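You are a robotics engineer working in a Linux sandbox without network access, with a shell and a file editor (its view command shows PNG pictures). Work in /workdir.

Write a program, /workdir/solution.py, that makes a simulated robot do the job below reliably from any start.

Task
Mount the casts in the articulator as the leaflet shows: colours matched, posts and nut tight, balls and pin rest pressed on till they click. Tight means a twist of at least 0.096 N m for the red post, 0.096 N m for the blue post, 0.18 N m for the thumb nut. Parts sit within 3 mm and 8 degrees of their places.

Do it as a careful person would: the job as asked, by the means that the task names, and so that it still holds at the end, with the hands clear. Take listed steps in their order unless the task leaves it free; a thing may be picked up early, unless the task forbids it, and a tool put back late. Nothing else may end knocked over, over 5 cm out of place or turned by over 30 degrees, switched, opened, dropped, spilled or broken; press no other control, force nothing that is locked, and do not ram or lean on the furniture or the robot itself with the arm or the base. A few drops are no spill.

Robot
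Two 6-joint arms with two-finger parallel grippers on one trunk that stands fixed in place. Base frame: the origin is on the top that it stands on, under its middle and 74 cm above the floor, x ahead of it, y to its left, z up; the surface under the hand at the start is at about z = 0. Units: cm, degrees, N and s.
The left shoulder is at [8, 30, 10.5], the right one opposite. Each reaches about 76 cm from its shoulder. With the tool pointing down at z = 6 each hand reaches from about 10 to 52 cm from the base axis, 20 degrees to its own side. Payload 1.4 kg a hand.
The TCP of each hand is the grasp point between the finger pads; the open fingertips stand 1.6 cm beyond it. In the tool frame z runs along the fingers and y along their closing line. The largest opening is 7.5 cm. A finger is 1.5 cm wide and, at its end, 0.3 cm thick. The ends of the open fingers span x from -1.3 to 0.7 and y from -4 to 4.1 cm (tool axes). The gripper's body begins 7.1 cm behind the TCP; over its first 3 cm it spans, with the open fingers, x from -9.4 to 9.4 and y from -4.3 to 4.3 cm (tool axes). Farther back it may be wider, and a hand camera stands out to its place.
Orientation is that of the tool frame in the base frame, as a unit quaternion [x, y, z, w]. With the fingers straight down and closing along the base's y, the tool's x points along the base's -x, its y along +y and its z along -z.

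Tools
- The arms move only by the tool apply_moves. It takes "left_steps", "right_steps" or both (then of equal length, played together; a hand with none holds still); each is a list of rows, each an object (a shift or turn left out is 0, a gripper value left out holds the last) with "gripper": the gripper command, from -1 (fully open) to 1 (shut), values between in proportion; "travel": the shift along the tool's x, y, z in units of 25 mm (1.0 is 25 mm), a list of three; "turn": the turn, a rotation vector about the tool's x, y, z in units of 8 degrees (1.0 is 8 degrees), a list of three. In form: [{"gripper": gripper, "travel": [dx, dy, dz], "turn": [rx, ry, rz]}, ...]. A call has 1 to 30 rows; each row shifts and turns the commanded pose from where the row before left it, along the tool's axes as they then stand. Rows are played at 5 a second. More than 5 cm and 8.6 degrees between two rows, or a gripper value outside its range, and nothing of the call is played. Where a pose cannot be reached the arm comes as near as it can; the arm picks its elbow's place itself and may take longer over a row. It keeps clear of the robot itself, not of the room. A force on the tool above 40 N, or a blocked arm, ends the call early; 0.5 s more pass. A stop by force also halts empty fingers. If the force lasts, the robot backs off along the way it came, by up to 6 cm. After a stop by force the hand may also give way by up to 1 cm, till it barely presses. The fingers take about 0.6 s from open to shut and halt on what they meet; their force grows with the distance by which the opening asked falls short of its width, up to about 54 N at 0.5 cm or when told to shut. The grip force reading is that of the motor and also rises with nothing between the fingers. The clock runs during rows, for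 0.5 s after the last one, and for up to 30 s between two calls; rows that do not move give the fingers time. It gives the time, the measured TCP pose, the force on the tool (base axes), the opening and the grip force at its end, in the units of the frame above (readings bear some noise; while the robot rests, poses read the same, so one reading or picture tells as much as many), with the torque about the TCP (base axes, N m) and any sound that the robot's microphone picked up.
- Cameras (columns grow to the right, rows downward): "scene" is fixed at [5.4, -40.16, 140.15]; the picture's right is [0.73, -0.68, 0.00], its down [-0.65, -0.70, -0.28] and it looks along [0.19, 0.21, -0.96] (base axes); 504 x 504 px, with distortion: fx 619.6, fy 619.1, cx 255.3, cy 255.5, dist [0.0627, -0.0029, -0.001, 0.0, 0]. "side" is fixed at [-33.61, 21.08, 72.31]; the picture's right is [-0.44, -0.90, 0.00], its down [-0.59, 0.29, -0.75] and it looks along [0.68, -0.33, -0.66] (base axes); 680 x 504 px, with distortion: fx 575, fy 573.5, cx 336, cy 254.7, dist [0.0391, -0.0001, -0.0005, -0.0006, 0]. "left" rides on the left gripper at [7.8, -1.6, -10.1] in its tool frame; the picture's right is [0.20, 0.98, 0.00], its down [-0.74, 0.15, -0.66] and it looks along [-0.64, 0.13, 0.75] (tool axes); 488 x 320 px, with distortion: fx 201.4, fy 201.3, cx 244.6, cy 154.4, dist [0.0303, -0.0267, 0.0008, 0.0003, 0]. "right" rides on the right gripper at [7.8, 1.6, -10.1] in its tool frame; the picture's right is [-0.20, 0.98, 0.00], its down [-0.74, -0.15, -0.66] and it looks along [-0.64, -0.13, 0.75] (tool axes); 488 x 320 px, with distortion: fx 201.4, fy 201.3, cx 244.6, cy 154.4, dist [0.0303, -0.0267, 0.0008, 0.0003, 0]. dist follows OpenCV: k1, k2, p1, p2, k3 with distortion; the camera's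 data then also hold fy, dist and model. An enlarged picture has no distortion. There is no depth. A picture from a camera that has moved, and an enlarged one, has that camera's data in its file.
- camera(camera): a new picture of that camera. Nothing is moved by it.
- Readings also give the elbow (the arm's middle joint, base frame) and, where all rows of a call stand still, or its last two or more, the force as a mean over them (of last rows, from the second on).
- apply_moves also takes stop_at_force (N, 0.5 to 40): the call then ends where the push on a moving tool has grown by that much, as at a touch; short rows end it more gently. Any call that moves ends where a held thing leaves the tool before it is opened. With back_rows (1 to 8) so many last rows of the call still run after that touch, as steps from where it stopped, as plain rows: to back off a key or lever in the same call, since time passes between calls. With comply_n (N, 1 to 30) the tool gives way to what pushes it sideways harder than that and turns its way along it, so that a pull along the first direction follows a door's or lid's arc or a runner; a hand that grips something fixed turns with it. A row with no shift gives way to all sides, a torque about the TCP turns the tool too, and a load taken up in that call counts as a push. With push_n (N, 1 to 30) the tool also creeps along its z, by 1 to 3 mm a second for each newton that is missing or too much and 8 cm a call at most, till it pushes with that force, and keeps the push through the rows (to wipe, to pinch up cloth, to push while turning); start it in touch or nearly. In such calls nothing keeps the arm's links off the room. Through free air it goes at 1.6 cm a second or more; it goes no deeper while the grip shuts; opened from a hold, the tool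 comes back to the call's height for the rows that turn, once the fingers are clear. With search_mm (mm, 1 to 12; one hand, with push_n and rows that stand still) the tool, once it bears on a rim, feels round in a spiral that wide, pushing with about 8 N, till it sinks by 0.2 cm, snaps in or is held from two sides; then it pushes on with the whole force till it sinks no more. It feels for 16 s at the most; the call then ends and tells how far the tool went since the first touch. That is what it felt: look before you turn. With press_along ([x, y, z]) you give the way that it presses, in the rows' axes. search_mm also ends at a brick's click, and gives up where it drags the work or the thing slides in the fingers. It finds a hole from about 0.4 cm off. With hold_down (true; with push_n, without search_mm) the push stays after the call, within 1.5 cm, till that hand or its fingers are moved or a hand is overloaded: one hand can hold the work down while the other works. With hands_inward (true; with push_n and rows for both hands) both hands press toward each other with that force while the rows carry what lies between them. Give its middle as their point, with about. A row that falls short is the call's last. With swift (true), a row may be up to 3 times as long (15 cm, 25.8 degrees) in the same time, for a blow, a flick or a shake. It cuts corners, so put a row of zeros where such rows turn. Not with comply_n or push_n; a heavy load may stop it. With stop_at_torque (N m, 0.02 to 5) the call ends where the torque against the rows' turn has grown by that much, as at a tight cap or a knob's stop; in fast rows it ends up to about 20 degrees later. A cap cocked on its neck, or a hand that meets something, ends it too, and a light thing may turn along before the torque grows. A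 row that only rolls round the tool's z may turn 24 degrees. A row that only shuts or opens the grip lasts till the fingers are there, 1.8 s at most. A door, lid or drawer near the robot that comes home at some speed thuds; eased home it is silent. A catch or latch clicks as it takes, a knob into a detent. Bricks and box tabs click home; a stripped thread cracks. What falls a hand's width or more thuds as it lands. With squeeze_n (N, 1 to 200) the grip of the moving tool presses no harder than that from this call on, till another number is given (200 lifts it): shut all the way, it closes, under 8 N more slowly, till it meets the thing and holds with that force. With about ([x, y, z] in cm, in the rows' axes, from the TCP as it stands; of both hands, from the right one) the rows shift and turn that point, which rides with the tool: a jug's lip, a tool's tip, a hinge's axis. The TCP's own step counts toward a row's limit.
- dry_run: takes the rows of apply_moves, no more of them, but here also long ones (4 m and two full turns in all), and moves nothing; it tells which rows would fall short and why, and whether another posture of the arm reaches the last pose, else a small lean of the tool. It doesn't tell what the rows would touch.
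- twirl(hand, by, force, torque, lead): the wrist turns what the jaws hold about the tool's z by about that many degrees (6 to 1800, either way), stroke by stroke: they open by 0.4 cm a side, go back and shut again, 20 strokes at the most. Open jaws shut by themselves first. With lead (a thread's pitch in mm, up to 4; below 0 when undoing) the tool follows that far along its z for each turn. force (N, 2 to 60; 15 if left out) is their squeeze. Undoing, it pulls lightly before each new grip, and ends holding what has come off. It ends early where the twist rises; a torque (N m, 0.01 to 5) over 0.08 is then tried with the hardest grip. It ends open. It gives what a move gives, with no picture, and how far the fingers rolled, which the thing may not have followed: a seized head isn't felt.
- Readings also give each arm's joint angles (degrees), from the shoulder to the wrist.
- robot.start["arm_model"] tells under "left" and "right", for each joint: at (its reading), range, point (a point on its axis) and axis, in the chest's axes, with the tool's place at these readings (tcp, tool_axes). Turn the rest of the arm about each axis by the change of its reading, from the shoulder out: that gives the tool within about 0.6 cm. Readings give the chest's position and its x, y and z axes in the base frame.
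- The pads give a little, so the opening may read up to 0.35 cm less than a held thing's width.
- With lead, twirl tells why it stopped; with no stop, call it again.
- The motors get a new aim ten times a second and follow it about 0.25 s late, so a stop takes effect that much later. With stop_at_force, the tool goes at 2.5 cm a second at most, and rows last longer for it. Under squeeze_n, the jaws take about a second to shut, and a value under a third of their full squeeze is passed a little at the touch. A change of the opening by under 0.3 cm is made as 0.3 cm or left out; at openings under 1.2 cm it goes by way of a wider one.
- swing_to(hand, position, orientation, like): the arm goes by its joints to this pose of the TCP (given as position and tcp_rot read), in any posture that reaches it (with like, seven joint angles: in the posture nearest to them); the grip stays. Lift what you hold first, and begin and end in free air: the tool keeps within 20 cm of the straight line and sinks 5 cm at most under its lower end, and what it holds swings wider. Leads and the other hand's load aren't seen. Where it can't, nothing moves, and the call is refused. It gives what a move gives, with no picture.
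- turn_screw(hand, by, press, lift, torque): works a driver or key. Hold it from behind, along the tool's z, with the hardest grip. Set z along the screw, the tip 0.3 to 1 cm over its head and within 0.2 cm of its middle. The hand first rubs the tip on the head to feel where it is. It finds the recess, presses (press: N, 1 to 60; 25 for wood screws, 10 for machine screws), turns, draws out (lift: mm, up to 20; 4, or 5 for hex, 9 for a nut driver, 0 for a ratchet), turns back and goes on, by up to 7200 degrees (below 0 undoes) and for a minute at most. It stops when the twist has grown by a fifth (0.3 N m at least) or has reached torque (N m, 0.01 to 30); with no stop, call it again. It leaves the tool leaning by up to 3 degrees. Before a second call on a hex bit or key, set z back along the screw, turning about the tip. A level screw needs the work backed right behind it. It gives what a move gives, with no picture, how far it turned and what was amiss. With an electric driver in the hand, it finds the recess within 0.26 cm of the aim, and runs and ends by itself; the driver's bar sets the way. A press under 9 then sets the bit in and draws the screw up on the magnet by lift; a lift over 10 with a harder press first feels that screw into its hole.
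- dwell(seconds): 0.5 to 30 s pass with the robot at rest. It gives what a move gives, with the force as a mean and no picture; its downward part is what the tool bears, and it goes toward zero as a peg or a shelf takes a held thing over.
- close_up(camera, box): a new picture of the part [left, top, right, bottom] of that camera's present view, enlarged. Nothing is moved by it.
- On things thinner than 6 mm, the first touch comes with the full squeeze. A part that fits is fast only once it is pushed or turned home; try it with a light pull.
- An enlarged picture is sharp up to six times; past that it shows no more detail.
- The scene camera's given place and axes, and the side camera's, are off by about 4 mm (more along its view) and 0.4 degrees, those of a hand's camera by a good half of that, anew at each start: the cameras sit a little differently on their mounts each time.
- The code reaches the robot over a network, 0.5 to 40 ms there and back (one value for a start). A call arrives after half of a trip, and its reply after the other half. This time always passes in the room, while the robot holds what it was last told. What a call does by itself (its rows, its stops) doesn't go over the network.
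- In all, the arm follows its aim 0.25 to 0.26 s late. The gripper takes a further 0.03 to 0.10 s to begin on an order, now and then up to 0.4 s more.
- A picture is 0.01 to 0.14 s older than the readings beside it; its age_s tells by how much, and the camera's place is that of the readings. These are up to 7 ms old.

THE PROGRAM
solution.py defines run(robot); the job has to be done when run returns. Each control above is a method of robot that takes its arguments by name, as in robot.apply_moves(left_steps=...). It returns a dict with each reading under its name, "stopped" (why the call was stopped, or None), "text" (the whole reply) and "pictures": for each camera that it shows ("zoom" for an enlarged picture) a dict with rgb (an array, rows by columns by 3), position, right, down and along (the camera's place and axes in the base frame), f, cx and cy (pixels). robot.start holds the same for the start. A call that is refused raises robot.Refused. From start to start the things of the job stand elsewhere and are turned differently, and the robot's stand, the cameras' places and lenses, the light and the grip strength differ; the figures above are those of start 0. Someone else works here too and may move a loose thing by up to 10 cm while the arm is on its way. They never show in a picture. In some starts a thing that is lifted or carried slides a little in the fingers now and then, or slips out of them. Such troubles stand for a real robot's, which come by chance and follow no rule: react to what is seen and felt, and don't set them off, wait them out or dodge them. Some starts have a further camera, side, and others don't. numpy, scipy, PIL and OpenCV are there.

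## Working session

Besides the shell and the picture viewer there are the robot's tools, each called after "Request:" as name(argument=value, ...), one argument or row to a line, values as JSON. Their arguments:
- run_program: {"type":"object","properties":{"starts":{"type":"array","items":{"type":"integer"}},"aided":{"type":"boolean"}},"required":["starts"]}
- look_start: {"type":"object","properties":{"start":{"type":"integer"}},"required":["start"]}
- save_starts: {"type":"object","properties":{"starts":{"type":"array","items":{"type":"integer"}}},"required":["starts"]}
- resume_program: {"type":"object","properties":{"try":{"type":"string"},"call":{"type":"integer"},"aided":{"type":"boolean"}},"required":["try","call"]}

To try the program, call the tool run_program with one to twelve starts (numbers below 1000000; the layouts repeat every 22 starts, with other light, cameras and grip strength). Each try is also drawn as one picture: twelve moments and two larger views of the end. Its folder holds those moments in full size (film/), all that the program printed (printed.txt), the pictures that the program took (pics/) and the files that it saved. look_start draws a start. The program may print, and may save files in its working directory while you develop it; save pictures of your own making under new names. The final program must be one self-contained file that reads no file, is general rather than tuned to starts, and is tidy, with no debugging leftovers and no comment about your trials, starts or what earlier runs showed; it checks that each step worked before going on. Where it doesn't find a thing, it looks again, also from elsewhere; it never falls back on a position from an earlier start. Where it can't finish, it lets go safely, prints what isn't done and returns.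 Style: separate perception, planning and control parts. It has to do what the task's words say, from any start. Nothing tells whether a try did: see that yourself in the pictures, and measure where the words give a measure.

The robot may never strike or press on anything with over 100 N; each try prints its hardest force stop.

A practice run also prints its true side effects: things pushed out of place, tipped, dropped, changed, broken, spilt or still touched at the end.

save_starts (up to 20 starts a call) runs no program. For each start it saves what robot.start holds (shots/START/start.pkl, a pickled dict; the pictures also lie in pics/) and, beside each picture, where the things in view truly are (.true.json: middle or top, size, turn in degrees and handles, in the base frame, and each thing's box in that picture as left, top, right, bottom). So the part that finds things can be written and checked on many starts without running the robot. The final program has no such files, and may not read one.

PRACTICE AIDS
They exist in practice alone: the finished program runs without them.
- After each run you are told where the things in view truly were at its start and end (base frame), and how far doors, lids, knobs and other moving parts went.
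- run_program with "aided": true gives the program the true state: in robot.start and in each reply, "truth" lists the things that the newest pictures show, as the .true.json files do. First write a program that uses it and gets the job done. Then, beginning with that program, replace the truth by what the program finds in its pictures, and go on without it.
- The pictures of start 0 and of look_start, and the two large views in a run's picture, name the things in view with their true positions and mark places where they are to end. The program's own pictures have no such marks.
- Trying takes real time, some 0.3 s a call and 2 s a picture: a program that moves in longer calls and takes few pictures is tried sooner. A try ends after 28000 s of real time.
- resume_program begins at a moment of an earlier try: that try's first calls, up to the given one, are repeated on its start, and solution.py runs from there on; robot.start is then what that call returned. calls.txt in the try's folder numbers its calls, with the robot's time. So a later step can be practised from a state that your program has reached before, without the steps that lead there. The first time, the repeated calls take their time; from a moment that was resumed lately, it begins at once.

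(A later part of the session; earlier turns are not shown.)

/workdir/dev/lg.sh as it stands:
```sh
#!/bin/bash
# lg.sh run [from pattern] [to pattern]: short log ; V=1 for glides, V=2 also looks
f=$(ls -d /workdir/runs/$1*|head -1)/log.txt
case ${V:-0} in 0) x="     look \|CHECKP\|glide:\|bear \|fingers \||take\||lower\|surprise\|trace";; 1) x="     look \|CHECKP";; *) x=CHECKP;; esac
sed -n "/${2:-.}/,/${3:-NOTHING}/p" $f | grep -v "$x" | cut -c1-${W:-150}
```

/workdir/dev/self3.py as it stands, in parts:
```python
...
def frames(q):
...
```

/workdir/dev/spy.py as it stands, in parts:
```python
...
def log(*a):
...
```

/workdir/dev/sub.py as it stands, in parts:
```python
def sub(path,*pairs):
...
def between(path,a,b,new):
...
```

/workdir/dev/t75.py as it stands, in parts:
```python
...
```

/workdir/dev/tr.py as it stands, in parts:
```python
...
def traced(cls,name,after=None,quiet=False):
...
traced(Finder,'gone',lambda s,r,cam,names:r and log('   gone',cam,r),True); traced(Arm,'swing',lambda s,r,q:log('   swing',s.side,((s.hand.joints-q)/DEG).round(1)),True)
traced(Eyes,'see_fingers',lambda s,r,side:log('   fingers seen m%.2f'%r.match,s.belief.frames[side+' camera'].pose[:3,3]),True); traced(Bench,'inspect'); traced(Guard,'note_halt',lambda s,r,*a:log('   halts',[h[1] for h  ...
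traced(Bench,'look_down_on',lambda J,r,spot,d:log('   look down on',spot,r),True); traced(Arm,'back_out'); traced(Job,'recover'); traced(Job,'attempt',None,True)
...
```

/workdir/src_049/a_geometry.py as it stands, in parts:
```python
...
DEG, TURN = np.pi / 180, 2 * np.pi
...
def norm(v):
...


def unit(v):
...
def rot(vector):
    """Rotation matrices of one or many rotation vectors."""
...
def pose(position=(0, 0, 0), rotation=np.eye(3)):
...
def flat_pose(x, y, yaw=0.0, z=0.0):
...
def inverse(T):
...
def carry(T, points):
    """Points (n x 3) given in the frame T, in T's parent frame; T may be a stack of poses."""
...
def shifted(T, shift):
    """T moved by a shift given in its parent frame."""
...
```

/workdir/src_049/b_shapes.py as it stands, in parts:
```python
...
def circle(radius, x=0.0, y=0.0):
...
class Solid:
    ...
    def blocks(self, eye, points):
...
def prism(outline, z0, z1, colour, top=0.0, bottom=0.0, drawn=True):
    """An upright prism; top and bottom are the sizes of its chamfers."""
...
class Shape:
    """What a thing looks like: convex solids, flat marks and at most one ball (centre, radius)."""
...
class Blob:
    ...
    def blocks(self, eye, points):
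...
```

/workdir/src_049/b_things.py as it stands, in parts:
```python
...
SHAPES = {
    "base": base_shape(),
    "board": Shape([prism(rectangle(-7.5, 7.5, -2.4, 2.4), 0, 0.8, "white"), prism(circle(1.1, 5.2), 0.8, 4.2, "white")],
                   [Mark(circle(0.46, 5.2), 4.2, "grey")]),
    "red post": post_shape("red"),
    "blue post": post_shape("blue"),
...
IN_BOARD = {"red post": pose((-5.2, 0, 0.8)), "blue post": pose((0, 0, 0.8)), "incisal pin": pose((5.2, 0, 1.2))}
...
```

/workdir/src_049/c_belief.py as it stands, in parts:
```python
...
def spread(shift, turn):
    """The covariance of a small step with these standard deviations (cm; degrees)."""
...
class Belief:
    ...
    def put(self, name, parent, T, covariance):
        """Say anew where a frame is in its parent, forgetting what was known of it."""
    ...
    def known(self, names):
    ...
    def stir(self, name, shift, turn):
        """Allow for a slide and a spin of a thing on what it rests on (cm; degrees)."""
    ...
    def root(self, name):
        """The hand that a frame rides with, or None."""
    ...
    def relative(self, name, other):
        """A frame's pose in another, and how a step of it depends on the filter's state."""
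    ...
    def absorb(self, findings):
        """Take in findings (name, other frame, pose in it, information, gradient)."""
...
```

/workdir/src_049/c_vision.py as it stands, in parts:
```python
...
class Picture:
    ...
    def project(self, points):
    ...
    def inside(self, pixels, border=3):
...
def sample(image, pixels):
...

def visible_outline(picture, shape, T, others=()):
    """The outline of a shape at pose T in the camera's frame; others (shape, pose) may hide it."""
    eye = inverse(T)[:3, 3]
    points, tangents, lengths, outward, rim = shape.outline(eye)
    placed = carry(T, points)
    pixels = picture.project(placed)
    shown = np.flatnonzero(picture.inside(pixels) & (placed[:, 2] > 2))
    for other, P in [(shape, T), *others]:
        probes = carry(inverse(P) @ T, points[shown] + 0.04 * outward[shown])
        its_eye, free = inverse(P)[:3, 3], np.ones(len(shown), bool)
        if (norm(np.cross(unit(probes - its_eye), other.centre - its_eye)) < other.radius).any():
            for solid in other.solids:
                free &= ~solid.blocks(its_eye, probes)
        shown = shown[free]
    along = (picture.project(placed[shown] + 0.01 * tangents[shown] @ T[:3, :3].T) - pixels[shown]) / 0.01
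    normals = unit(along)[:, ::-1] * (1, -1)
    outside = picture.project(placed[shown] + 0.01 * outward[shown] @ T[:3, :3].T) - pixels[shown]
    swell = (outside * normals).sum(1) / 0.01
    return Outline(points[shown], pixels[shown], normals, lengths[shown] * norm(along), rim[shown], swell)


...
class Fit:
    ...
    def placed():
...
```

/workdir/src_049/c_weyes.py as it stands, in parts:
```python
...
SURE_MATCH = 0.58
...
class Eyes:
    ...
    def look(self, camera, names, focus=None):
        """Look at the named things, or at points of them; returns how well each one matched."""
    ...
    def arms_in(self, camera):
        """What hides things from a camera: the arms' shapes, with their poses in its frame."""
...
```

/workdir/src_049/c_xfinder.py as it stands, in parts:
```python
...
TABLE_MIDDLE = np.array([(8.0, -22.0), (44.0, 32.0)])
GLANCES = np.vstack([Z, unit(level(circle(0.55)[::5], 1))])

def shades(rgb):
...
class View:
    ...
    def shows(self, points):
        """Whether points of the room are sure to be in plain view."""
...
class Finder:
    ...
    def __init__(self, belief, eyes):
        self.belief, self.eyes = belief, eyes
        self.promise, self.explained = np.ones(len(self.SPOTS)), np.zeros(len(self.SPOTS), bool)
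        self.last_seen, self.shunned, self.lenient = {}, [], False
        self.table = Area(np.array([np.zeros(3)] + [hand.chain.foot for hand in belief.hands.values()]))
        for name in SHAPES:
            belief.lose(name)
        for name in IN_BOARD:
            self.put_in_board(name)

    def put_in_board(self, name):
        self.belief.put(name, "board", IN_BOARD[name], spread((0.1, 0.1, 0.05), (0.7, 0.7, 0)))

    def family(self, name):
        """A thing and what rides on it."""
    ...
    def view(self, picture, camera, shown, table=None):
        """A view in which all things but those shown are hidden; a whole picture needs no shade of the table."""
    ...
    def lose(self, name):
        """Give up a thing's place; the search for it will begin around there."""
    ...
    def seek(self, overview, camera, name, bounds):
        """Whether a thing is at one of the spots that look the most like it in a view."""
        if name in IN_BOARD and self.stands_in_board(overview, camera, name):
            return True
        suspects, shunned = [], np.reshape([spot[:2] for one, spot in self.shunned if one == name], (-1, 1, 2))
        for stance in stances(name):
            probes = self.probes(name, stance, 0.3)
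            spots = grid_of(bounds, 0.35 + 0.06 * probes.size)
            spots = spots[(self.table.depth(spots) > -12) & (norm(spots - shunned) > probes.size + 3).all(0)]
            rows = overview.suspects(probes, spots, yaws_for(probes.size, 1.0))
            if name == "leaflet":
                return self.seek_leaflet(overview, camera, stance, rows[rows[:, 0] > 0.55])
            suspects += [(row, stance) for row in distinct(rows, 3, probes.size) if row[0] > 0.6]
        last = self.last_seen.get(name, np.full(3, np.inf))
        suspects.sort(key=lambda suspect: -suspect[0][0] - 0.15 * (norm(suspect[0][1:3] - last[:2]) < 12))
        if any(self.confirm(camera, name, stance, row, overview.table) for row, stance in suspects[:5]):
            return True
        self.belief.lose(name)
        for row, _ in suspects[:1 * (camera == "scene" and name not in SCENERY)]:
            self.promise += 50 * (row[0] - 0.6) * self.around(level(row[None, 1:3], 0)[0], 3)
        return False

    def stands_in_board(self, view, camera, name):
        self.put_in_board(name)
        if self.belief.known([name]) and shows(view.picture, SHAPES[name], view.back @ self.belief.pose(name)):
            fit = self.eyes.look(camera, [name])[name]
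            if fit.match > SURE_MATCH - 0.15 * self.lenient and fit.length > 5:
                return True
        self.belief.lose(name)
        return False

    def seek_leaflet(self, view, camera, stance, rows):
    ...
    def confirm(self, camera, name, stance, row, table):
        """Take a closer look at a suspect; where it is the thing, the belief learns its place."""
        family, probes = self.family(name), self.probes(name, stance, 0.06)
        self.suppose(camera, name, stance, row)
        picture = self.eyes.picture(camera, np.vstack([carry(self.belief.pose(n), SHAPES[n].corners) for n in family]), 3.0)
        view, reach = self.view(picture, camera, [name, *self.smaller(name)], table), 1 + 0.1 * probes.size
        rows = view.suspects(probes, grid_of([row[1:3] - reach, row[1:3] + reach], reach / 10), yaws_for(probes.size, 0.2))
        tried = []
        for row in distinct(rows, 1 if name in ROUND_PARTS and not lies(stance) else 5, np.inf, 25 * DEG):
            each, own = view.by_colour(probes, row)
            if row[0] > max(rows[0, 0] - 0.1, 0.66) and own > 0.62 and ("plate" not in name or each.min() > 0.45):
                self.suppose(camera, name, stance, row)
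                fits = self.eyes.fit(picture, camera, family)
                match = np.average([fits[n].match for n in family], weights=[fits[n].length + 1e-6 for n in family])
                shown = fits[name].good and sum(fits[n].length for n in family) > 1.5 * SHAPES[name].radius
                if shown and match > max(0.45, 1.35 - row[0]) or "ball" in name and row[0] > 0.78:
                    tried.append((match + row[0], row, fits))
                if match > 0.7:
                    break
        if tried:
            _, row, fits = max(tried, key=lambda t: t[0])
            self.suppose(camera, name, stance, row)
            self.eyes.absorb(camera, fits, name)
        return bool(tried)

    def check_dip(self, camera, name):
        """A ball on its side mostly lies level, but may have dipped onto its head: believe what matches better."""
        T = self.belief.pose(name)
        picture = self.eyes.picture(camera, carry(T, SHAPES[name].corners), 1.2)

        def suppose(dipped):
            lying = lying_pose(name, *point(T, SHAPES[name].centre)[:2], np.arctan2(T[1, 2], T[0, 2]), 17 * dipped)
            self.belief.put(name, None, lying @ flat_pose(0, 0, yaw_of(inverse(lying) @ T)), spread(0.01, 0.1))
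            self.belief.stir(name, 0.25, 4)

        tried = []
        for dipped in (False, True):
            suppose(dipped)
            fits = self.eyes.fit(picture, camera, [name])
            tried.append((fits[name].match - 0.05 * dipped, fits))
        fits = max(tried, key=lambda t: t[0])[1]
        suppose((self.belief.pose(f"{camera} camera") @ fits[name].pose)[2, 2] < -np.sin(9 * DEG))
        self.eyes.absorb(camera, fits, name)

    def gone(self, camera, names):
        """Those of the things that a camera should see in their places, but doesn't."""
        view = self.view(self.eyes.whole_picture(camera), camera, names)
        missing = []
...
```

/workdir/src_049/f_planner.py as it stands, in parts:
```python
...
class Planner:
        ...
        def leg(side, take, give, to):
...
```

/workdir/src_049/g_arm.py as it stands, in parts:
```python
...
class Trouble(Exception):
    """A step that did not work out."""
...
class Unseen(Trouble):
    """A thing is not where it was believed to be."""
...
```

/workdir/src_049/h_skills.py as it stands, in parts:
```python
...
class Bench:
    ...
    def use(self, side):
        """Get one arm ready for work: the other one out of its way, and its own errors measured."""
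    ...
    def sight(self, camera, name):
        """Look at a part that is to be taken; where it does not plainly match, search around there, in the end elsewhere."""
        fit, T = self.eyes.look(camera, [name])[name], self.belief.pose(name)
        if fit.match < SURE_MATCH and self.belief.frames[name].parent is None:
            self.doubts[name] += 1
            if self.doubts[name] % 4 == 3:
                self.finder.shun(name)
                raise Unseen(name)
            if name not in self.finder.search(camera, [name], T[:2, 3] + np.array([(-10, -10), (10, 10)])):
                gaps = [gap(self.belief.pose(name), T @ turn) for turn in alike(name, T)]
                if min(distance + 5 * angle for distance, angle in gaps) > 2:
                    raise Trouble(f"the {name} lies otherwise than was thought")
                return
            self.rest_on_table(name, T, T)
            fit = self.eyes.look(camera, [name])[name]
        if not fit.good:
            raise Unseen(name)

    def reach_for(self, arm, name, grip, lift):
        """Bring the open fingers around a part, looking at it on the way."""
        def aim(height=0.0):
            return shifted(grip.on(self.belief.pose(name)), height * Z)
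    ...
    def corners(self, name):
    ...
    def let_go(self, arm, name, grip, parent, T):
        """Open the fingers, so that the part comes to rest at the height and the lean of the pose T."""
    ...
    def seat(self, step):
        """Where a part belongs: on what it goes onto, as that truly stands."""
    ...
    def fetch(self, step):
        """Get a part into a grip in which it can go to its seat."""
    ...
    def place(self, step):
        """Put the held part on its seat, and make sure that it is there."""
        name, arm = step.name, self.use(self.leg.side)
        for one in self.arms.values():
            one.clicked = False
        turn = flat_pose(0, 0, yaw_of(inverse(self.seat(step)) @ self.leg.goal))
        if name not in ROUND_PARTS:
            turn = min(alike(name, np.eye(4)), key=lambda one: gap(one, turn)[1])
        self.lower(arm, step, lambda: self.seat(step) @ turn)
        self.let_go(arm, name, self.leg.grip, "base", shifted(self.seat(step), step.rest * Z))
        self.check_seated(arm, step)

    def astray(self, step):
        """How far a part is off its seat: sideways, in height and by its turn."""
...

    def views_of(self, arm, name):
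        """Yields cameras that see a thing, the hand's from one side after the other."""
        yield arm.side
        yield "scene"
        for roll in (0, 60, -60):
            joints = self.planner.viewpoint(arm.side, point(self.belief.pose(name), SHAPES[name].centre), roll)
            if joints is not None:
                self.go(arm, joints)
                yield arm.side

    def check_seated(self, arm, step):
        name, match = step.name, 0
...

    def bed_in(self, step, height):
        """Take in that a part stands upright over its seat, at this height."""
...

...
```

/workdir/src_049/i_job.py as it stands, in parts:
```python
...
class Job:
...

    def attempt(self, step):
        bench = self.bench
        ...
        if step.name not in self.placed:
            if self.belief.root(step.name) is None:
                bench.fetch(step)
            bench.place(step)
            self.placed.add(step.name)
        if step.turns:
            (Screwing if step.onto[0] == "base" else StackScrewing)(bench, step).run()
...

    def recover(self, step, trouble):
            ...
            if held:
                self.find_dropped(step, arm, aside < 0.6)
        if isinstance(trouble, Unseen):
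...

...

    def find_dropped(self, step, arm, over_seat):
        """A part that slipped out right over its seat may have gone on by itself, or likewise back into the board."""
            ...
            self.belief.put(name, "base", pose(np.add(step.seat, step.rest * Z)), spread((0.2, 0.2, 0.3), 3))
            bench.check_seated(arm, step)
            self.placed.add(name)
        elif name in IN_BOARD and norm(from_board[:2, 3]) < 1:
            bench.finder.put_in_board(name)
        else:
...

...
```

```bash
cd /workdir && cat dev/t78.py | head -50; cat dev/cp.py | head -40; V=2 W=150 dev/lg.sh 049_start217 "do orange plate" | head -30
```

```text
"""leaflet search on recorded whole pictures: arms at start and parked"""
from t75 import *
class Rec:
    def __init__(s,run,which):
        n=int(run.split('start')[-1]); L=n%22
        m=[k for k in sorted(map(int,os.listdir('/workdir/shots'))) if k%22==L][0]; s.start=start_of(m); s.L=L
        fs=[f for f in sorted(glob.glob(run+'/pics/*_zoom.json'),key=lambda f:int(f.split('/')[-1].split('_')[0]))][:90]
        ws=[f for f in fs if (j:=json.load(open(f)))['position'][2]>75 and j['f']<1.15*json.load(open(fs[0]))['f']]
        j=json.load(open(ws[0])); w0=[f for f in ws if abs(json.load(open(f))['f']-j['f'])<1]
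        f=w0[which]; j=json.load(open(f)); j['rgb']=cv2.imread(f[:-4]+'png')[:,:,::-1]; s.p=j
        s.start=dict(s.start,pictures=dict(s.start['pictures'],scene=j))
    def close_up(s,camera,box): return {'pictures':{'zoom':crop(s.p,box,s.p['rgb'].shape[1::-1])}}
def bench(run,which):
    r=Rec(run,which); J=Bench(r)
    if which:
        for h in J.belief.hands.values(): h.joints=PARKINGS[0].copy()
    return J,r.L
def judge(J,L,lost):
    R=S[L]['leaflet']; T=J.belief.pose('leaflet'); d=(inverse(R)@T)[:3,3]
    return 'LOST' if lost else ('BAD' if norm(d)>4 else 'ok')+'(%.0f)'%norm(d)
if __name__=='__main__':
    runs=[r for r in sorted(glob.glob('/workdir/runs/04[057]_*')) if os.path.exists(r+'/cp_0.pkl')][int(sys.argv[1])::int(sys.argv[2])]
    for run in runs:
        o=[]; t=time.process_time()
        for which in (0,1):
            try: J,L=bench(run,which)
            except IndexError: o.append('-'); continue
            o.append(judge(J,L,J.finder.search('scene',['leaflet'])))
        print(run[-12:],L,*o,'%.1fs'%(time.process_time()-t),flush=True)
"""cp.py run call,call,... [cols] : the pictures taken at these calls -> pics/m1.png"""
import sys,glob,cv2
sys.path.insert(0,'/workdir/dev')
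from rect import tile,out
def files(run):
    fs=sorted(glob.glob(f'/workdir/runs/{run}/pics/*_zoom.png'),key=lambda f:int(f.split('/')[-1].split('_')[0]))
    return {int(f.split('/')[-1].split('_')[0]):f for f in fs}
def by_call(run):
    k=0; m={}
    for l in open(f'/workdir/runs/{run}/calls.txt'):
        p=l.split()
        if p[3] in('close_up','camera'): m[int(p[0])]=k; k+=1
    fs=list(files(run).values())
    return {c:fs[k] for c,k in m.items() if k<len(fs)}
if __name__=='__main__':
    m=by_call(sys.argv[1]); cols=int(sys.argv[3]) if len(sys.argv)>3 else 3; ims=[]
    for a in sys.argv[2].split(','):
      lo,hi=map(int,(a.split('-')*2)[:2])
      for c in range(lo,hi+1):
        if c in m:
            im=cv2.imread(m[c]); w=1560//cols; im=cv2.resize(im,(w,int(im.shape[0]*w/im.shape[1])),interpolation=cv2.INTER_AREA); cv2.putText(im,str(c),(4,16),0,.55,(255,0,255),2); ims.append(im)
    out(tile(ims[:20],cols))
[820 1181s] do orange plate
[821 1181s]    plan leg(right grip(tilt 10) [16.6   7.16 10.15] c3.7 last) -14.999999999999998
[821 1181s] ||take right orange plate grip(tilt 10)
[823 1189s]    swing right [ 0.1  0.4 -0.3  0.3 -0.1  0.1]
[824 1189s]     look r orange plate m0.80 l29 d0.25
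[828 1192s]     look r orange plate m0.82 l29 d0.21
[830 1193s]     look r orange plate m0.87 l30 d0.15
[832 1194s]     look r orange plate m0.82 l30 d0.08
[832 1194s]   truth orange plate [36.8, -35.4, 1.5] yaw 160.0 tilt 0 [0.0, 3.0] belief [ 36.87 -35.41   1.5 ] yaw 41.3 tilt 0.0
[833 1196s]    fingers 5.52 15.9 {'squeeze_n': 20.0}
[835 1197s]     look r orange plate m0.77 l26 d0.06
[835 1197s]    in hand [-0.09  0.01 -0.13  0.24  0.02 -1.67]
[835 1197s] |||lower right orange plate .
[837 1204s]     look r upper cast m0.79 l32 d0.08 | orange plate m0.77 l39 d0.08 | base m0.62 l76 d0.11
[839 1205s]     look r upper cast m0.71 l31 d0.06 | orange plate m0.78 l37 d0.05 | base m0.59 l76 d0.06
[843 1208s]     look r upper cast m0.79 l32 d0.08 | orange plate m0.76 l38 d0.02 | base m0.68 l21 d0.09
[844 1208s]     look s upper cast m0.78 l15 d0.65 | orange plate m0.99 l0 d0.01 | base m0.92 l47 d0.40
[844 1208s]    = orange plate: true xy [-0.05 -0.11] z [10.9, 14.0] yaw 118 tilt 1 | belief [ 0.12 -0.02  0.79] yaw 0.0 tilt 0.3
[845 1210s]    glide: miss [-0.12 -0.    0.47] F [4.4 5.9 4.2] (10.7, 0)
[846 1210s]      surprise upper cast as right sees it 34
[846 1210s]      surprise base as right sees it 34
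[846 1210s]     look r upper cast m0.81 l33 d0.24 | orange plate m0.76 l38 d0.02 | base m0.46 l32 d0.24
[846 1210s]    sank to 0.58 False [0.   0.03 0.  ] 10.7 0
[847 1211s]    glide: miss [-0.07 -0.09  0.02] F [2.1 5.1 1.2] (11.2, 0)
[850 1212s]     look r upper cast m0.80 l33 d0.13 | orange plate m0.74 l38 d0.01 | base m0.69 l22 d0.11
[851 1212s]     look s upper cast m0.76 l15 d0.74 | orange plate m0.00 l0 d0.00 | base m0.93 l47 d0.42
[851 1212s]    = orange plate: true xy [ 0.08 -0.05] z [10.9, 14.0] yaw 118 tilt 0 | belief [0.16 0.06 0.81] yaw -0.2 tilt 0.1
[852 1214s]    glide: miss [-0.06 -0.05  0.47] F [1.7 1.6 4. ] (10.7, 0)
[853 1214s]     look r upper cast m0.80 l32 d0.06 | orange plate m0.74 l37 d0.04 | base m0.69 l23 d0.09
[853 1214s]    sank to 0.59 False [ 0.06 -0.06  0.  ] 10.7 0
```

```bash
cd /workdir && sed -n 185,260p src/f_planner.py && sed -n 92,147p src/c_belief.py && cat dev/sub.py
```

```text
    cost: float
    last: bool = False


class Planner:
    """Finds postures, routes and grips that keep clear of everything that is known."""

    def __init__(self, belief, finder):
        self.belief, self.finder, self.working = belief, finder, None
        self.passed = np.vstack([arm_balls(hand, side, np.array([hand.joints, PARKINGS[0]]), FULL_OPENING).reshape(-1, 4)
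                                 for side, hand in belief.hands.items()])
        self.guards = {side: Guard(hand.chain, side) for side, hand in belief.hands.items()}
        self.obstacles = [(MAST_POSE @ pose(45 * Z), (2.6, 2.6, 45), 2.6), (pose(), (5.3, 5.3, 5), 5.3), (pose(), (4.3, 4.3, 11), 4.3)]
        self.caution, self.parking = CAUTIONS[0], PARKINGS[0]
        self.restless, self.random = 0.0, np.random.default_rng(0)

    def somehow(self, *plans):
        """What one of these ways of planning finds, as cautiously and with the idle arm as little aside as will do."""
        for self.caution, plan, self.parking in itertools.product(CAUTIONS, plans, PARKINGS):
            found = plan()
            if found is not None:
                return found
        self.caution, self.parking = CAUTIONS[0], PARKINGS[0]
        return None

    def overhang(self, side, joints):
        """How far an arm sticks out beyond the table and where it has been; there is no telling what stands there."""
        known = Area(np.vstack([self.finder.table.corners, self.passed[:, :3]]))
        return -known.depth(arm_balls(self.belief.hands[side], side, joints, FULL_OPENING)).min(-1)

    def keeps_in(self, side, joints):
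        return self.overhang(side, joints) < 2

    def parked(self, side):
        return self.parking if self.keeps_in(side, self.parking) else PARKINGS[0]

    def held(self, side):
        return [n for n in SHAPES if self.belief.root(n) == side]

    def load(self, side):
        """Balls that fill what a hand holds, in tool axes."""
        loads = [placed_balls(self.belief.frames[n].pose, BALLS[n]) for n in self.held(side)]
        return np.vstack(loads) if loads else None

    def room(self, side, moved=None, parked=False):
        """What one arm has to keep clear of, now or once the other is parked; moved gives other poses for some things."""
        known = self.belief.known(SHAPES)
        poses = {n: self.belief.pose(n) for n in known if self.belief.root(n) is None}
        poses.update({n: self.belief.pose("board") @ T for n, T in IN_BOARD.items() if n not in known})
        poses.update(moved or {})
        boxes = [(T @ pose(centre), halves, rounding) for n, T in poses.items() if T is not None
                 for centre, halves, rounding in BOXES[n]]
        for other, hand in self.belief.hands.items():
            boxes += [(T @ pose(hand.chain.foot), (3.7, 10.1, 6.7), 0.1) for T in (np.eye(4), hand.footing)]
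            if other != side:
                boxes.append((pose(hand.chain.foot + (0, 0, 7)), (5.5, 5.5, 8), 5.5))
                balls = arm_balls(hand, other, self.parked(other) if parked else hand.joints, FULL_OPENING)
                boxes += [(pose(b[:3]), (b[3] + 4,) * 3, b[3] + 4) for b in balls[balls[:, 3] > 0.75][::2]]
        return Room(boxes + self.obstacles)

    def clearance(self, side, room, joints, opening, load=None, table=0.0):
        balls = arm_balls(self.belief.hands[side], side, joints, opening, load)
        balls[..., :LINK_BALLS, 3] += 0.4 + self.caution
        guard = self.guards[side].clearance(joints, opening) - self.caution
        return np.minimum(room.clearance(balls, table), guard)

    def route(self, side, goal, opening):
        """Postures that lead the arm, with what it holds, to the posture goal."""
        hand, room, load = self.belief.hands[side], self.room(side), self.load(side)
        if self.clearance(side, room, goal[None], opening, load)[0] < -0.5:
            raise Trouble(f"something is in the {side} arm's way")

        def draw(random):
            for reach in (0.15, 0.3, 0.5, 0.9, 1.3):
                low, high = np.minimum(hand.joints, goal) - reach, np.maximum(hand.joints, goal) + reach
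                yield from hand.chain.within(random.uniform(low, high, (60, 6)), 3 * DEG)
    def add_hand(self, side, chain, reading):
        hand = self.hands[side] = HandError(chain, self._grow(len(HandError.PRIOR)), read_joints(chain, reading, side))
        self._reset(hand.at, np.diag(hand.PRIOR ** 2))

    def put(self, name, parent, T, covariance):
        """Say anew where a frame is in its parent, forgetting what was known of it."""
        at = self.frames[name].at if name in self.frames else self._grow(6)
        self.frames[name] = Frame(parent, T, at)
        self._reset(at, covariance)

    def lose(self, name):
        """Forget where a thing is. Till it is found again it lies far under the floor, with all that rides on it."""
        self.put(name, None, pose(-1000 * Z), np.zeros((6, 6)))

    def known(self, names):
        return [name for name in names if self.pose(name)[2, 3] > -100]

    def loosen(self, name, covariance):
        at = self.frames[name].at
        self.covariance[at, at] += covariance

    def _fade(self, at, kept, covariance):
        self.covariance[at] *= kept
        self.covariance[:, at] *= kept
        self.covariance[at, at] += (1 - kept ** 2) * covariance

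    def fade(self, name, kept, covariance):
        """Let a frame's small offset from its parent partly give way to a new, unknown one."""
        frame = self.frames[name]
        frame.pose = nudge(kept * step_of(frame.pose))
        self._fade(frame.at, kept, covariance)

    def _loosen_level(self, name, covariance):
        level_axes = adjoint(pose(rotation=self.pose(name)[:3, :3].T))
        self.loosen(name, level_axes @ covariance @ level_axes.T)

    def stir(self, name, shift, turn):
        """Allow for a slide and a spin of a thing on what it rests on (cm; degrees)."""
        self._loosen_level(name, spread((shift, shift, 0), (0, 0, turn)))

    def sag(self, name, depth):
        """Allow for a held thing's slide under its own weight."""
        self._loosen_level(name, spread((0, 0, depth), 0))

    def shake(self, side, turn):
        """Allow for a bend of each joint of an arm by about this many degrees."""
        at = self.hands[side].wandering
        self.covariance[at, at] += (turn * DEG) ** 2 * np.eye(6)

    def hang(self, name, parent):
        """Let a frame ride with another parent from now on."""
        T, slope = self.relative(name, parent)
        frame = self.frames[name]
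        self.covariance[frame.at] = slope @ self.covariance
        self.covariance[:, frame.at] = self.covariance @ slope.T
        frame.parent, frame.pose = parent, T
def sub(path,*pairs):
    path='/workdir/'+path; s=open(path).read()
    for a,b in zip(pairs[::2],pairs[1::2]):
        assert a in s,(path,a); s=s.replace(a,b)
    open(path,'w').write(s)
def between(path,a,b,new):
    path='/workdir/'+path; s=open(path).read(); i=s.index(a); j=s.index(b,i+1) if b else len(s)
    open(path,'w').write(s[:i]+new+s[j:])
```

```bash
cd /workdir && cat > /tmp/e1.py <<'E'
import sys; sys.path.insert(0,'/workdir/dev')
from sub import *
sub('src/c_vision.py',
'''    shown = np.flatnonzero(picture.inside(pixels) & (placed[:, 2] > 2))
    for other, P in [(shape, T), *others]:
        probes = carry(inverse(P) @ T, points[shown] + 0.04 * outward[shown])
        its_eye, free = inverse(P)[:3, 3], np.ones(len(shown), bool)
        if (norm(np.cross(unit(probes - its_eye), other.centre - its_eye)) < other.radius).any():
            for solid in other.solids:
                free &= ~solid.blocks(its_eye, probes)
        shown = shown[free]
''','''    shown = in_sight(picture, carry(T, points + 0.04 * outward), [(shape, T), *others])
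''',
'''def visible_outline(''','''def in_sight(picture, points, shapes):
    """The indices of those points in the camera's frame that a picture shows, with shapes (shape, pose) in the way."""
    shown = np.flatnonzero(picture.inside(picture.project(points)) & (points[:, 2] > 2))
    for shape, T in shapes:
        probes, eye, free = carry(inverse(T), points[shown]), inverse(T)[:3, 3], np.ones(len(shown), bool)
        if (norm(np.cross(unit(probes - eye), shape.centre - eye)) < shape.radius).any():
            for solid in shape.solids:
                free &= ~solid.blocks(eye, probes)
        shown = shown[free]
    return shown


def visible_outline(''')
sub('src/c_xfinder.py',
'''GLANCES = ''','''ARROW, STUD_GLARE = (0, -2.0, 1.0), Shape([prism(circle(0.55), 1.0, 3.2, "grey")])
GLANCES = ''',
'''        self.last_seen, self.shunned, self.lenient = {}, [], False
''','''        self.last_seen, self.shunned, self.lenient = {}, [], False
        self.haunts = {(name, "board"): (T, spread((0.1, 0.1, 0.05), (0.7, 0.7, 0))) for name, T in IN_BOARD.items()}
''',
'''        for name in IN_BOARD:
            self.put_in_board(name)

    def put_in_board(self, name):
        self.belief.put(name, "board", IN_BOARD[name], spread((0.1, 0.1, 0.05), (0.7, 0.7, 0)))
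''','''        for name in IN_BOARD:
            self.put_on(name, "board")

    def put_on(self, name, parent):
        """Believe a part to be in one of its haunts, the places on other things in which it may be."""
        self.belief.put(name, parent, *self.haunts[name, parent])
''',
'''        if name in IN_BOARD and self.stands_in_board(overview, camera, name):
            return True
''','''        if self.stands_on(camera, name, "board") or self.lenient and self.stands_on(camera, name, "base"):
            return True
''',
'''    def stands_in_board(self, view, camera, name):
        self.put_in_board(name)
        if self.belief.known([name]) and shows(view.picture, SHAPES[name], view.back @ self.belief.pose(name)):
            fit = self.eyes.look(camera, [name])[name]
            if fit.match > SURE_MATCH - 0.15 * self.lenient and fit.length > 5:
                return True
        self.belief.lose(name)
        return False
''','''    def stands_on(self, camera, name, parent):
        """Whether a part shows in its haunt on another thing."""
        if (name, parent) not in self.haunts or not self.belief.known([parent]):
            return False
        self.put_on(name, parent)
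        if shows(self.eyes.lenses[camera], SHAPES[name], self.belief.relative(name, f"{camera} camera")[0]):
            fit = self.eyes.look(camera, [name])[name]
            if fit.match > SURE_MATCH - 0.15 * self.lenient and fit.length > 5:
                return True
        self.belief.lose(name)
        return False
''',
'''            self.eyes.absorb(camera, fits, name)
        return bool(tried)
''','''            self.eyes.absorb(camera, fits, name)
            self.check_arrow(camera, name)
        return bool(tried)

    def check_arrow(self, camera, name):
        """A plate is round but for its arrow: turn the belief where that plainly shows elsewhere; False if so."""
        if "plate" not in name:
            return True
        picture = self.eyes.picture(camera, carry(self.belief.pose(name), SHAPES[name].corners), 0.5)
        T, turns = self.belief.relative(name, f"{camera} camera")[0], np.arange(-180, 180, 3) * DEG
        ring, paleness = carry(T, rot(np.outer(turns, Z)) @ ARROW), np.zeros(len(turns))
        shown = in_sight(picture, ring, self.eyes.arms_in(camera) + [(STUD_GLARE, T)])
        if len(shown) > len(ring) / 2:
            hues = shades(sample(picture.rgb, picture.project(ring[None, shown]))[0])[:, :2]
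            paleness[shown] = norm(hues - np.median(hues, 0))
        paleness = (np.roll(paleness, -1) + paleness + np.roll(paleness, 1)) / 3
        self.arrow_seen = paleness[np.abs(turns) < 16 * DEG].max(), paleness[np.abs(turns) > 20 * DEG].max(), turns[paleness.argmax()] / DEG, len(shown)
        if paleness[np.abs(turns) < 16 * DEG].max() > 0.75 * paleness.max() or paleness.max() < 0.35:
            return True
        frame = self.belief.frames[name]
        self.belief.put(name, frame.parent, frame.pose @ flat_pose(0, 0, turns[paleness.argmax()]), spread(0.01, 0.1))
        self.belief.stir(name, 0.4, 3)
        self.eyes.look(camera, [name])
        return False
''')
sub('src/f_planner.py',
'''        poses = {n: self.belief.pose(n) for n in known if self.belief.root(n) is None}
        poses.update({n: self.belief.pose("board") @ T for n, T in IN_BOARD.items() if n not in known})
        poses.update(moved or {})
        boxes = [(T @ pose(centre), halves, rounding) for n, T in poses.items() if T is not None
''','''        poses = {n: self.belief.pose(n) for n in known if self.belief.root(n) is None} | (moved or {})
        haunted = [(n, self.belief.pose(on) @ T) for (n, on), (T, _) in self.finder.haunts.items() if n not in known]
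        boxes = [(T @ pose(centre), halves, rounding) for n, T in [*poses.items(), *haunted] if T is not None
''')
sub('src/h_skills.py',
'''        if not fit.good:
            raise Unseen(name)

    def reach_for''','''        if not fit.good:
            raise Unseen(name)
        if not self.finder.check_arrow(camera, name):
            raise Trouble(f"the {name} points elsewhere than was thought")

    def reach_for''',
'''        """Put the held part on its seat, and make sure that it is there."""
''','''        """Put the held part on its seat."""
''',
'''        self.let_go(arm, name, self.leg.grip, "base", shifted(self.seat(step), step.rest * Z))
        self.check_seated(arm, step)
''','''        self.let_go(arm, name, self.leg.grip, "base", shifted(self.seat(step), step.rest * Z))
''',
'''    def views_of(self, arm, name):''','''    def sits_right(self, step):
        aside, height, turn = self.astray(step)
        return self.belief.frames[step.name].parent == "base" and aside < 0.4 and height < step.rest + 0.4 and turn < 8 * DEG

    def views_of(self, arm, name):''')
between('src/h_skills.py','    def check_seated','    def bed_in','''    def check_seated(self, step, least_match):
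        """Make sure that a part is on its seat. Each view counts by the length of outline that it shows."""
        name, arm, fits = step.name, self.use(self.leg.side), []
        for camera in self.views_of(arm, name):
            fits.append(self.eyes.look(camera, [name, *step.onto], self.corners(name))[name])
            match = sum(fit.match * fit.length for fit in fits) / (sum(fit.length for fit in fits) + 1)
            if match > least_match + 0.12:
                break
        if match < least_match:
            raise Unseen(name)
        if not self.sits_right(step):
            raise Trouble(f"the {name} does not sit right")
        self.bed_in(step, step.rest)

''')
sub('src/i_job.py',
'''            if self.belief.root(step.name) is None:
                bench.fetch(step)
            bench.place(step)
            self.placed.add(step.name)
''','''            self.mount(step)
''',
'''    def attempt(self, step):''','''    def mount(self, step):
        """Bring a part onto its seat. One that may have got there by itself has to show more plainly."""
        bench, by_hand = self.bench, not self.bench.sits_right(step)
        if by_hand:
            if self.belief.root(step.name) is None:
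                bench.fetch(step)
            bench.place(step)
        T = inverse(self.belief.pose("base")) @ self.belief.pose(step.name)
        bench.finder.haunts[step.name, "base"] = T, spread((0.2, 0.2, 0.3), 3)
        bench.check_seated(step, 0.33 if by_hand else 0.42)
        self.placed.add(step.name)

    def attempt(self, step):''',
'''                self.find_dropped(step, arm, aside < 0.6)''','''                self.track_dropped(step, aside < 0.6)''',
'''    def find_dropped(self, step, arm, over_seat):''','''    def track_dropped(self, step, over_seat):''',
'''            bench.check_seated(arm, step)
            self.placed.add(name)
''','',
'''bench.finder.put_in_board(name)''','''bench.finder.put_on(name, "board")''')
sub('dev/tr.py',"traced(Bench,'inspect');","traced(Bench,'inspect'); traced(Finder,'check_arrow',lambda s,r,cam,n:'plate' in n and log('   arrow',cam,n,r,'%.2f %.2f %.0f %d'%s.arrow_seen),True);")
E
python3 /tmp/e1.py && python3 build.py && python3 dev/lint.py; sed -n '/^def visible_outline/,/^@/p' src/c_vision.py
```

```text
3272 lines
attr? close_up 892
attr? close_up 896
attr? equations 1237
attr? Refused 2393
attr? Counter 2580
attr? vertices 1237
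unused arrow_seen
long lines 47 of 3272
def visible_outline(picture, shape, T, others=()):
    """The outline of a shape at pose T in the camera's frame; others (shape, pose) may hide it."""
    eye = inverse(T)[:3, 3]
    points, tangents, lengths, outward, rim = shape.outline(eye)
    placed = carry(T, points)
    pixels = picture.project(placed)
    shown = in_sight(picture, carry(T, points + 0.04 * outward), [(shape, T), *others])
    along = (picture.project(placed[shown] + 0.01 * tangents[shown] @ T[:3, :3].T) - pixels[shown]) / 0.01
    normals = unit(along)[:, ::-1] * (1, -1)
    outside = picture.project(placed[shown] + 0.01 * outward[shown] @ T[:3, :3].T) - pixels[shown]
    swell = (outside * normals).sum(1) / 0.01
    return Outline(points[shown], pixels[shown], normals, lengths[shown] * norm(along), rim[shown], swell)


def edge_candidates(picture, outline, reach, blur, count=4):
    """The strongest edges near each outline point: their offsets along its normal, and strengths."""
    gx, gy, brightness = picture.gradients(blur)
    step = max(0.5, blur / 2)
    offsets = np.arange(-np.ceil(reach / step) - 1, np.ceil(reach / step) + 2) * step
    n = outline.normals[:, None]
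    t = n[..., ::-1] * (1, -1)
    places = outline.pixels[:, None] + offsets[:, None] * n
    dx, dy = (sum(sample(g, places + s * t) for s in (-1.5, 0, 1.5)) / 3 for g in (gx, gy))
    across, along = (norm(dx * v[..., :1] + dy * v[..., 1:]) for v in (n, t))
    left, middle, right = across[:, :-2], across[:, 1:-1], across[:, 2:]
    peak = (middle > left) & (middle >= right) & picture.inside(places[:, 1:-1], 1)
    contrast = np.maximum(across - 1.5 * along, 0)[:, 1:-1] * blur / sample(brightness, places[:, 1:-1])
    strength = np.where(peak, contrast ** 2 / (contrast ** 2 + 0.04 ** 2), 0)
    exact = offsets[1:-1] + step * np.clip((right - left) / (2 * (2 * middle - left - right) + 1e-9), -0.5, 0.5)
    best = np.argsort(-strength * np.exp(-0.5 * (exact / reach) ** 2), 1)[:, :count]
    return np.take_along_axis(exact, best, 1), np.take_along_axis(strength, best, 1)


def edge_misses(picture, outline, candidates, T, width):
    """For the shape at pose T: each outline point's way to its edge, and the trust in that."""
    offsets, strengths = candidates
    moved = ((picture.project(carry(T, outline.points)) - outline.pixels) * outline.normals).sum(1)
    misses = offsets - moved[:, None]
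    likely = strengths * np.exp(-0.5 * (misses / width) ** 2)
    total = likely.sum(1)
    return (likely * misses).sum(1) / (total + 1e-9), total / (total + 0.25)


def pixel_slopes(picture, points, normals, T):
    """How far points of a shape move along these directions of the picture with a step of T."""
    placed = carry(T, points)
    pull = picture.focal / placed[:, 2:] * np.c_[normals, -(normals * placed[:, :2]).sum(1) / placed[:, 2]] @ T[:3, :3]
    return np.c_[pull, np.cross(points, pull)]


def best_shift(picture, outlines, covariance):
    """The shift in the picture that lays outlines best on its edges, given the shift's covariance."""
    pixels, normals, weights = (np.concatenate([getattr(o, k) for o in outlines]) for k in ("pixels", "normals", "weights"))
    gx, gy, brightness = picture.gradients(1.5)
    doubled = np.stack([(gx * gx - gy * gy).sum(2), 2 * (gx * gy).sum(2)], -1)
    doubled /= (norm(doubled) + (0.03 * brightness) ** 2)[..., None]
    reach = int(np.clip(3.5 * np.sqrt(covariance.diagonal().max()), 4, 160))
    field_ = cv2.GaussianBlur(doubled.astype(np.float32), (0, 0), np.clip(reach / 25, 1, 3))
    stamp = np.zeros_like(field_)
    columns, rows = np.round(pixels).astype(int).clip(0, picture.size - 1).T
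    np.add.at(stamp, (rows, columns), weights[:, None] * np.c_[normals[:, 0] ** 2 - normals[:, 1] ** 2, 2 * normals.prod(1)])
    score = cv2.matchTemplate(cv2.copyMakeBorder(field_, *[reach] * 4, cv2.BORDER_CONSTANT), stamp, cv2.TM_CCORR)
    shifts = np.stack(np.meshgrid(*[np.arange(-reach, reach + 1.0)] * 2), -1)
    unlikely = (shifts @ np.linalg.inv(covariance + 4 * np.eye(2)) * shifts).sum(-1)
    return shifts.reshape(-1, 2)[(score / score.max() - 0.02 * unlikely).argmax()]


SWELL = 0.04


@dataclass
```

```bash
cd /workdir && V=2 W=150 dev/lg.sh 049_start238 "" "do blue post" | grep -v "look [slr] \|surprise" | head -70; cat dev/trf.py
```

```text
[0 0s] survey
[3 0s]       confirm scene base MISSED off 0.5 score 0.62 ['best 0.65(array([0.45, 1.  , 0.47], dtype=float32), np.float64(0.5960105236435679))']
[4 0s]       confirm scene wax box MISSED off 2.9 score 0.64 ['best 0.64(array([0.62, 0.78], dtype=float32), np.float64(0.6967451607620375))']
[13 0s]       confirm scene green plate MISSED off 1.1 score 0.72 ['best 0.66(array([0.4 , 0.71], dtype=float32), np.float64(0.6005500071429852))']
[19 0s]    search scene 16 lost ['base', 'wax box', 'green plate', 'thumb nut']
[20 43s]    swing left [-0.  -0.1  0.1 -0.2  0.   0.1]
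[22 46s]    swing right [0. 0. 0. 0. 0. 0.]
[23 48s] |find [base, wax box, green plate, thumb nut]
[27 48s]       confirm scene base MISSED off 0.9 score 0.61 ['best 0.65(array([0.47, 0.99, 0.47], dtype=float32), np.float64(0.6065105974691115))']
[30 48s]    search scene 4 lost ['base']
[31 48s]       at truth base shows 0.25 score 0.64 top [ 0.71 15.71 -1.67  3.81]
[34 48s]       confirm scene base MISSED off 0.6 score 0.61 ['best 0.66(array([0.39, 0.99, 0.62], dtype=float32), np.float64(0.6126193261047228))']
[34 48s]    search scene 1 lost ['base']
[36 64s]    swing left [-0.   0.1 -0.2 -0.2 -0.2 -0.4]
[38 65s]       at truth base shows 0.48 score 0.60 top [ 0.7  15.71 -1.67  3.81]
[41 65s]    search scene 1 lost ['base']
[43 72s]       at truth base shows 0.48 score 0.60 top [ 0.7  15.71 -1.67  3.81]
[46 72s]    search scene 1 lost ['base']
[48 79s]    swing left [ 0.1 -0.1  0.2 -0.1 -0.2 -0.3]
[50 81s]       at truth base shows 0.25 score 0.62 top [ 0.71 15.71 -1.67  3.81]
[53 81s]       confirm scene base MISSED off 0.9 score 0.60 ['best 0.66(array([0.39, 0.99, 0.62], dtype=float32), np.float64(0.6132059082825115))']
[53 81s]    search scene 1 lost ['base']
[54 88s]    look down on [16.  0.  0.] left
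[55 88s]       at truth base shows 0.91 score 0.57 top [  0.63  22.64 -27.4    2.28]
[58 88s]    search left 1 lost ['base']
[59 94s]    look down on [  4. -24.   0.] left
[60 94s]       at truth base shows 1.00 score 0.54 top [  0.62  23.63 -46.21   3.9 ]
[62 94s]    search left 1 lost ['base']
[64 101s]    swing left [ 0.1 -0.2 -0.   0.2 -0.1 -0.2]
[65 105s]    look down on [ 4. 44.  0.] right
[66 105s]       at truth base shows 0.00 score 0.40 top [ 0.68 47.38 27.04  5.71]
[67 105s]    search right 1 lost ['base']
[69 114s]    look down on [0. 4. 0.] left
[70 114s]       at truth base shows 0.57 score 0.53 top [ 0.6  15.71  0.31  3.71]
[71 114s]    search left 1 lost ['base']
[72 119s]    look down on [ 20. -28.   0.] left
[73 119s]       at truth base shows 0.87 score 0.54 top [  0.69  20.66 -27.4    2.48]
[74 119s]    search left 1 lost ['base']
[76 125s]    swing left [-0.1  0.1  0.2  0.1 -0.1 -0.3]
[78 129s]    swing right [-0.1 -0.6  0.9 -0.6  0.   0.1]
[78 129s]    look down on [ 80. -48.   0.] right
[79 129s]       at truth base shows 0.00 score 0.40 top [ 0.47 91.92 -8.59  4.28]
[79 129s]    search right 1 lost ['base']
[81 134s]    swing right [-0.  -0.2  0.3 -0.   0.  -0.1]
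[82 136s]    look down on [16. 60.  0.] left
[83 136s]       at truth base shows 0.00 score 0.40 top None
[83 136s]    search left 1 lost ['base']
[85 140s]    swing left [-0.2 -0.2  0.2  0.  -0.1  0.3]
[86 144s]    look down on [-8. 28.  0.] right
[87 144s]       at truth base shows 0.00 score 0.40 top [ 0.65 42.44 24.07  5.71]
[89 144s]    search right 1 lost ['base']
[91 154s]    look down on [  4. -20.   0.] left
[92 154s]       at truth base shows 1.00 score 0.55 top [  0.59  21.65 -36.31   2.57]
[92 154s]    search left 1 lost ['base']
[94 162s]    look down on [ 64. -60.   0.] right
[95 162s]       at truth base shows 0.00 score 0.40 top None
[95 162s]    search right 1 lost ['base']
[96 168s]    look down on [ 0. 40.  0.] right
[97 168s]       at truth base shows 0.00 score 0.40 top [ 0.72 45.41 24.07  5.14]
[98 168s]    search right 1 lost ['base']
[100 175s]    swing right [ 0.1  0.1  0.1 -0.2  0.1  0.1]
[100 175s]    look down on [ 32. -36.   0.] right
[101 175s]       at truth base shows 0.00 score 0.46 top [  0.56  18.68 -55.11   0.86]
[101 175s]    search right 1 lost ['base']
[104 180s]    swing left [-0.2  0.1 -0.2  0.2 -0.4 -0.1]
[104 180s]    look down on [28. 56.  0.] left
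[105 180s]       at truth base shows 0.00 score 0.40 top None
[105 180s]    search left 1 lost ['base']
[107 187s]    swing left [ 0.1 -0.3  0.1 -0.4  0.1  0.2]
[107 187s]    look down on [0. 0. 0.] left
def _tpos(name):
    t=Spy.truth.get(name); return None if t is None else np.array(t['centre'][:2])
_search=Finder.search; _confirm=Finder.confirm; _efit=Eyes.fit; NOTE=[]
def efit(s,pic,cam,names):
    f=_efit(s,pic,cam,names); fr=sys._getframe(1)
    if fr.f_code.co_name=='confirm': NOTE.append('row %.2f m%.2f l%.0f'%(fr.f_locals['row'][0],f[names[0]].match,f[names[0]].length))
    return f
Eyes.fit=efit
_sus=View.suspects
def sus(s,probes,spots,yaws):
    r=_sus(s,probes,spots,yaws); fr=sys._getframe(1)
    if fr.f_code.co_name=='confirm': NOTE.append('best %.2f'%(r[0,0] if len(r) else 0)+(str(s.by_colour(probes,r[0])) if len(r) else ''))
    elif fr.f_code.co_name=='seek' and len(fr.f_back.f_locals['names'])<4:
        p=_tpos(fr.f_locals['name'])
        if p is not None:
            g=grid_of([p-1.5,p+1.5],.3); sc=max(s.score(probes,g,y).max() for y in yaws)
            log('      at truth',fr.f_locals['name'],'shows %.2f score %.2f'%(s.shows(level(p[None],0)+probes.points).mean(),sc),'top',r[0] if len(r) else None)
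    return r
View.suspects=sus
def confirm(s,camera,name,stance,row,table):
    NOTE.clear(); r=_confirm(s,camera,name,stance,row,table); p=_tpos(name); d=-1 if p is None else norm(row[1:3]-p)
    if r!=(d<3) and d>=0 or os.environ.get('ALL'): log('      confirm',camera,name,'%s off %.1f score %.2f'%('FALSE' if r else 'MISSED',d,row[0]),NOTE)
    return r
Finder.confirm=confirm
```

```bash
cd /workdir && python3 dev/cp.py 049_start238 31,55,60,73,92,38 3
```

```text
(no output)
```

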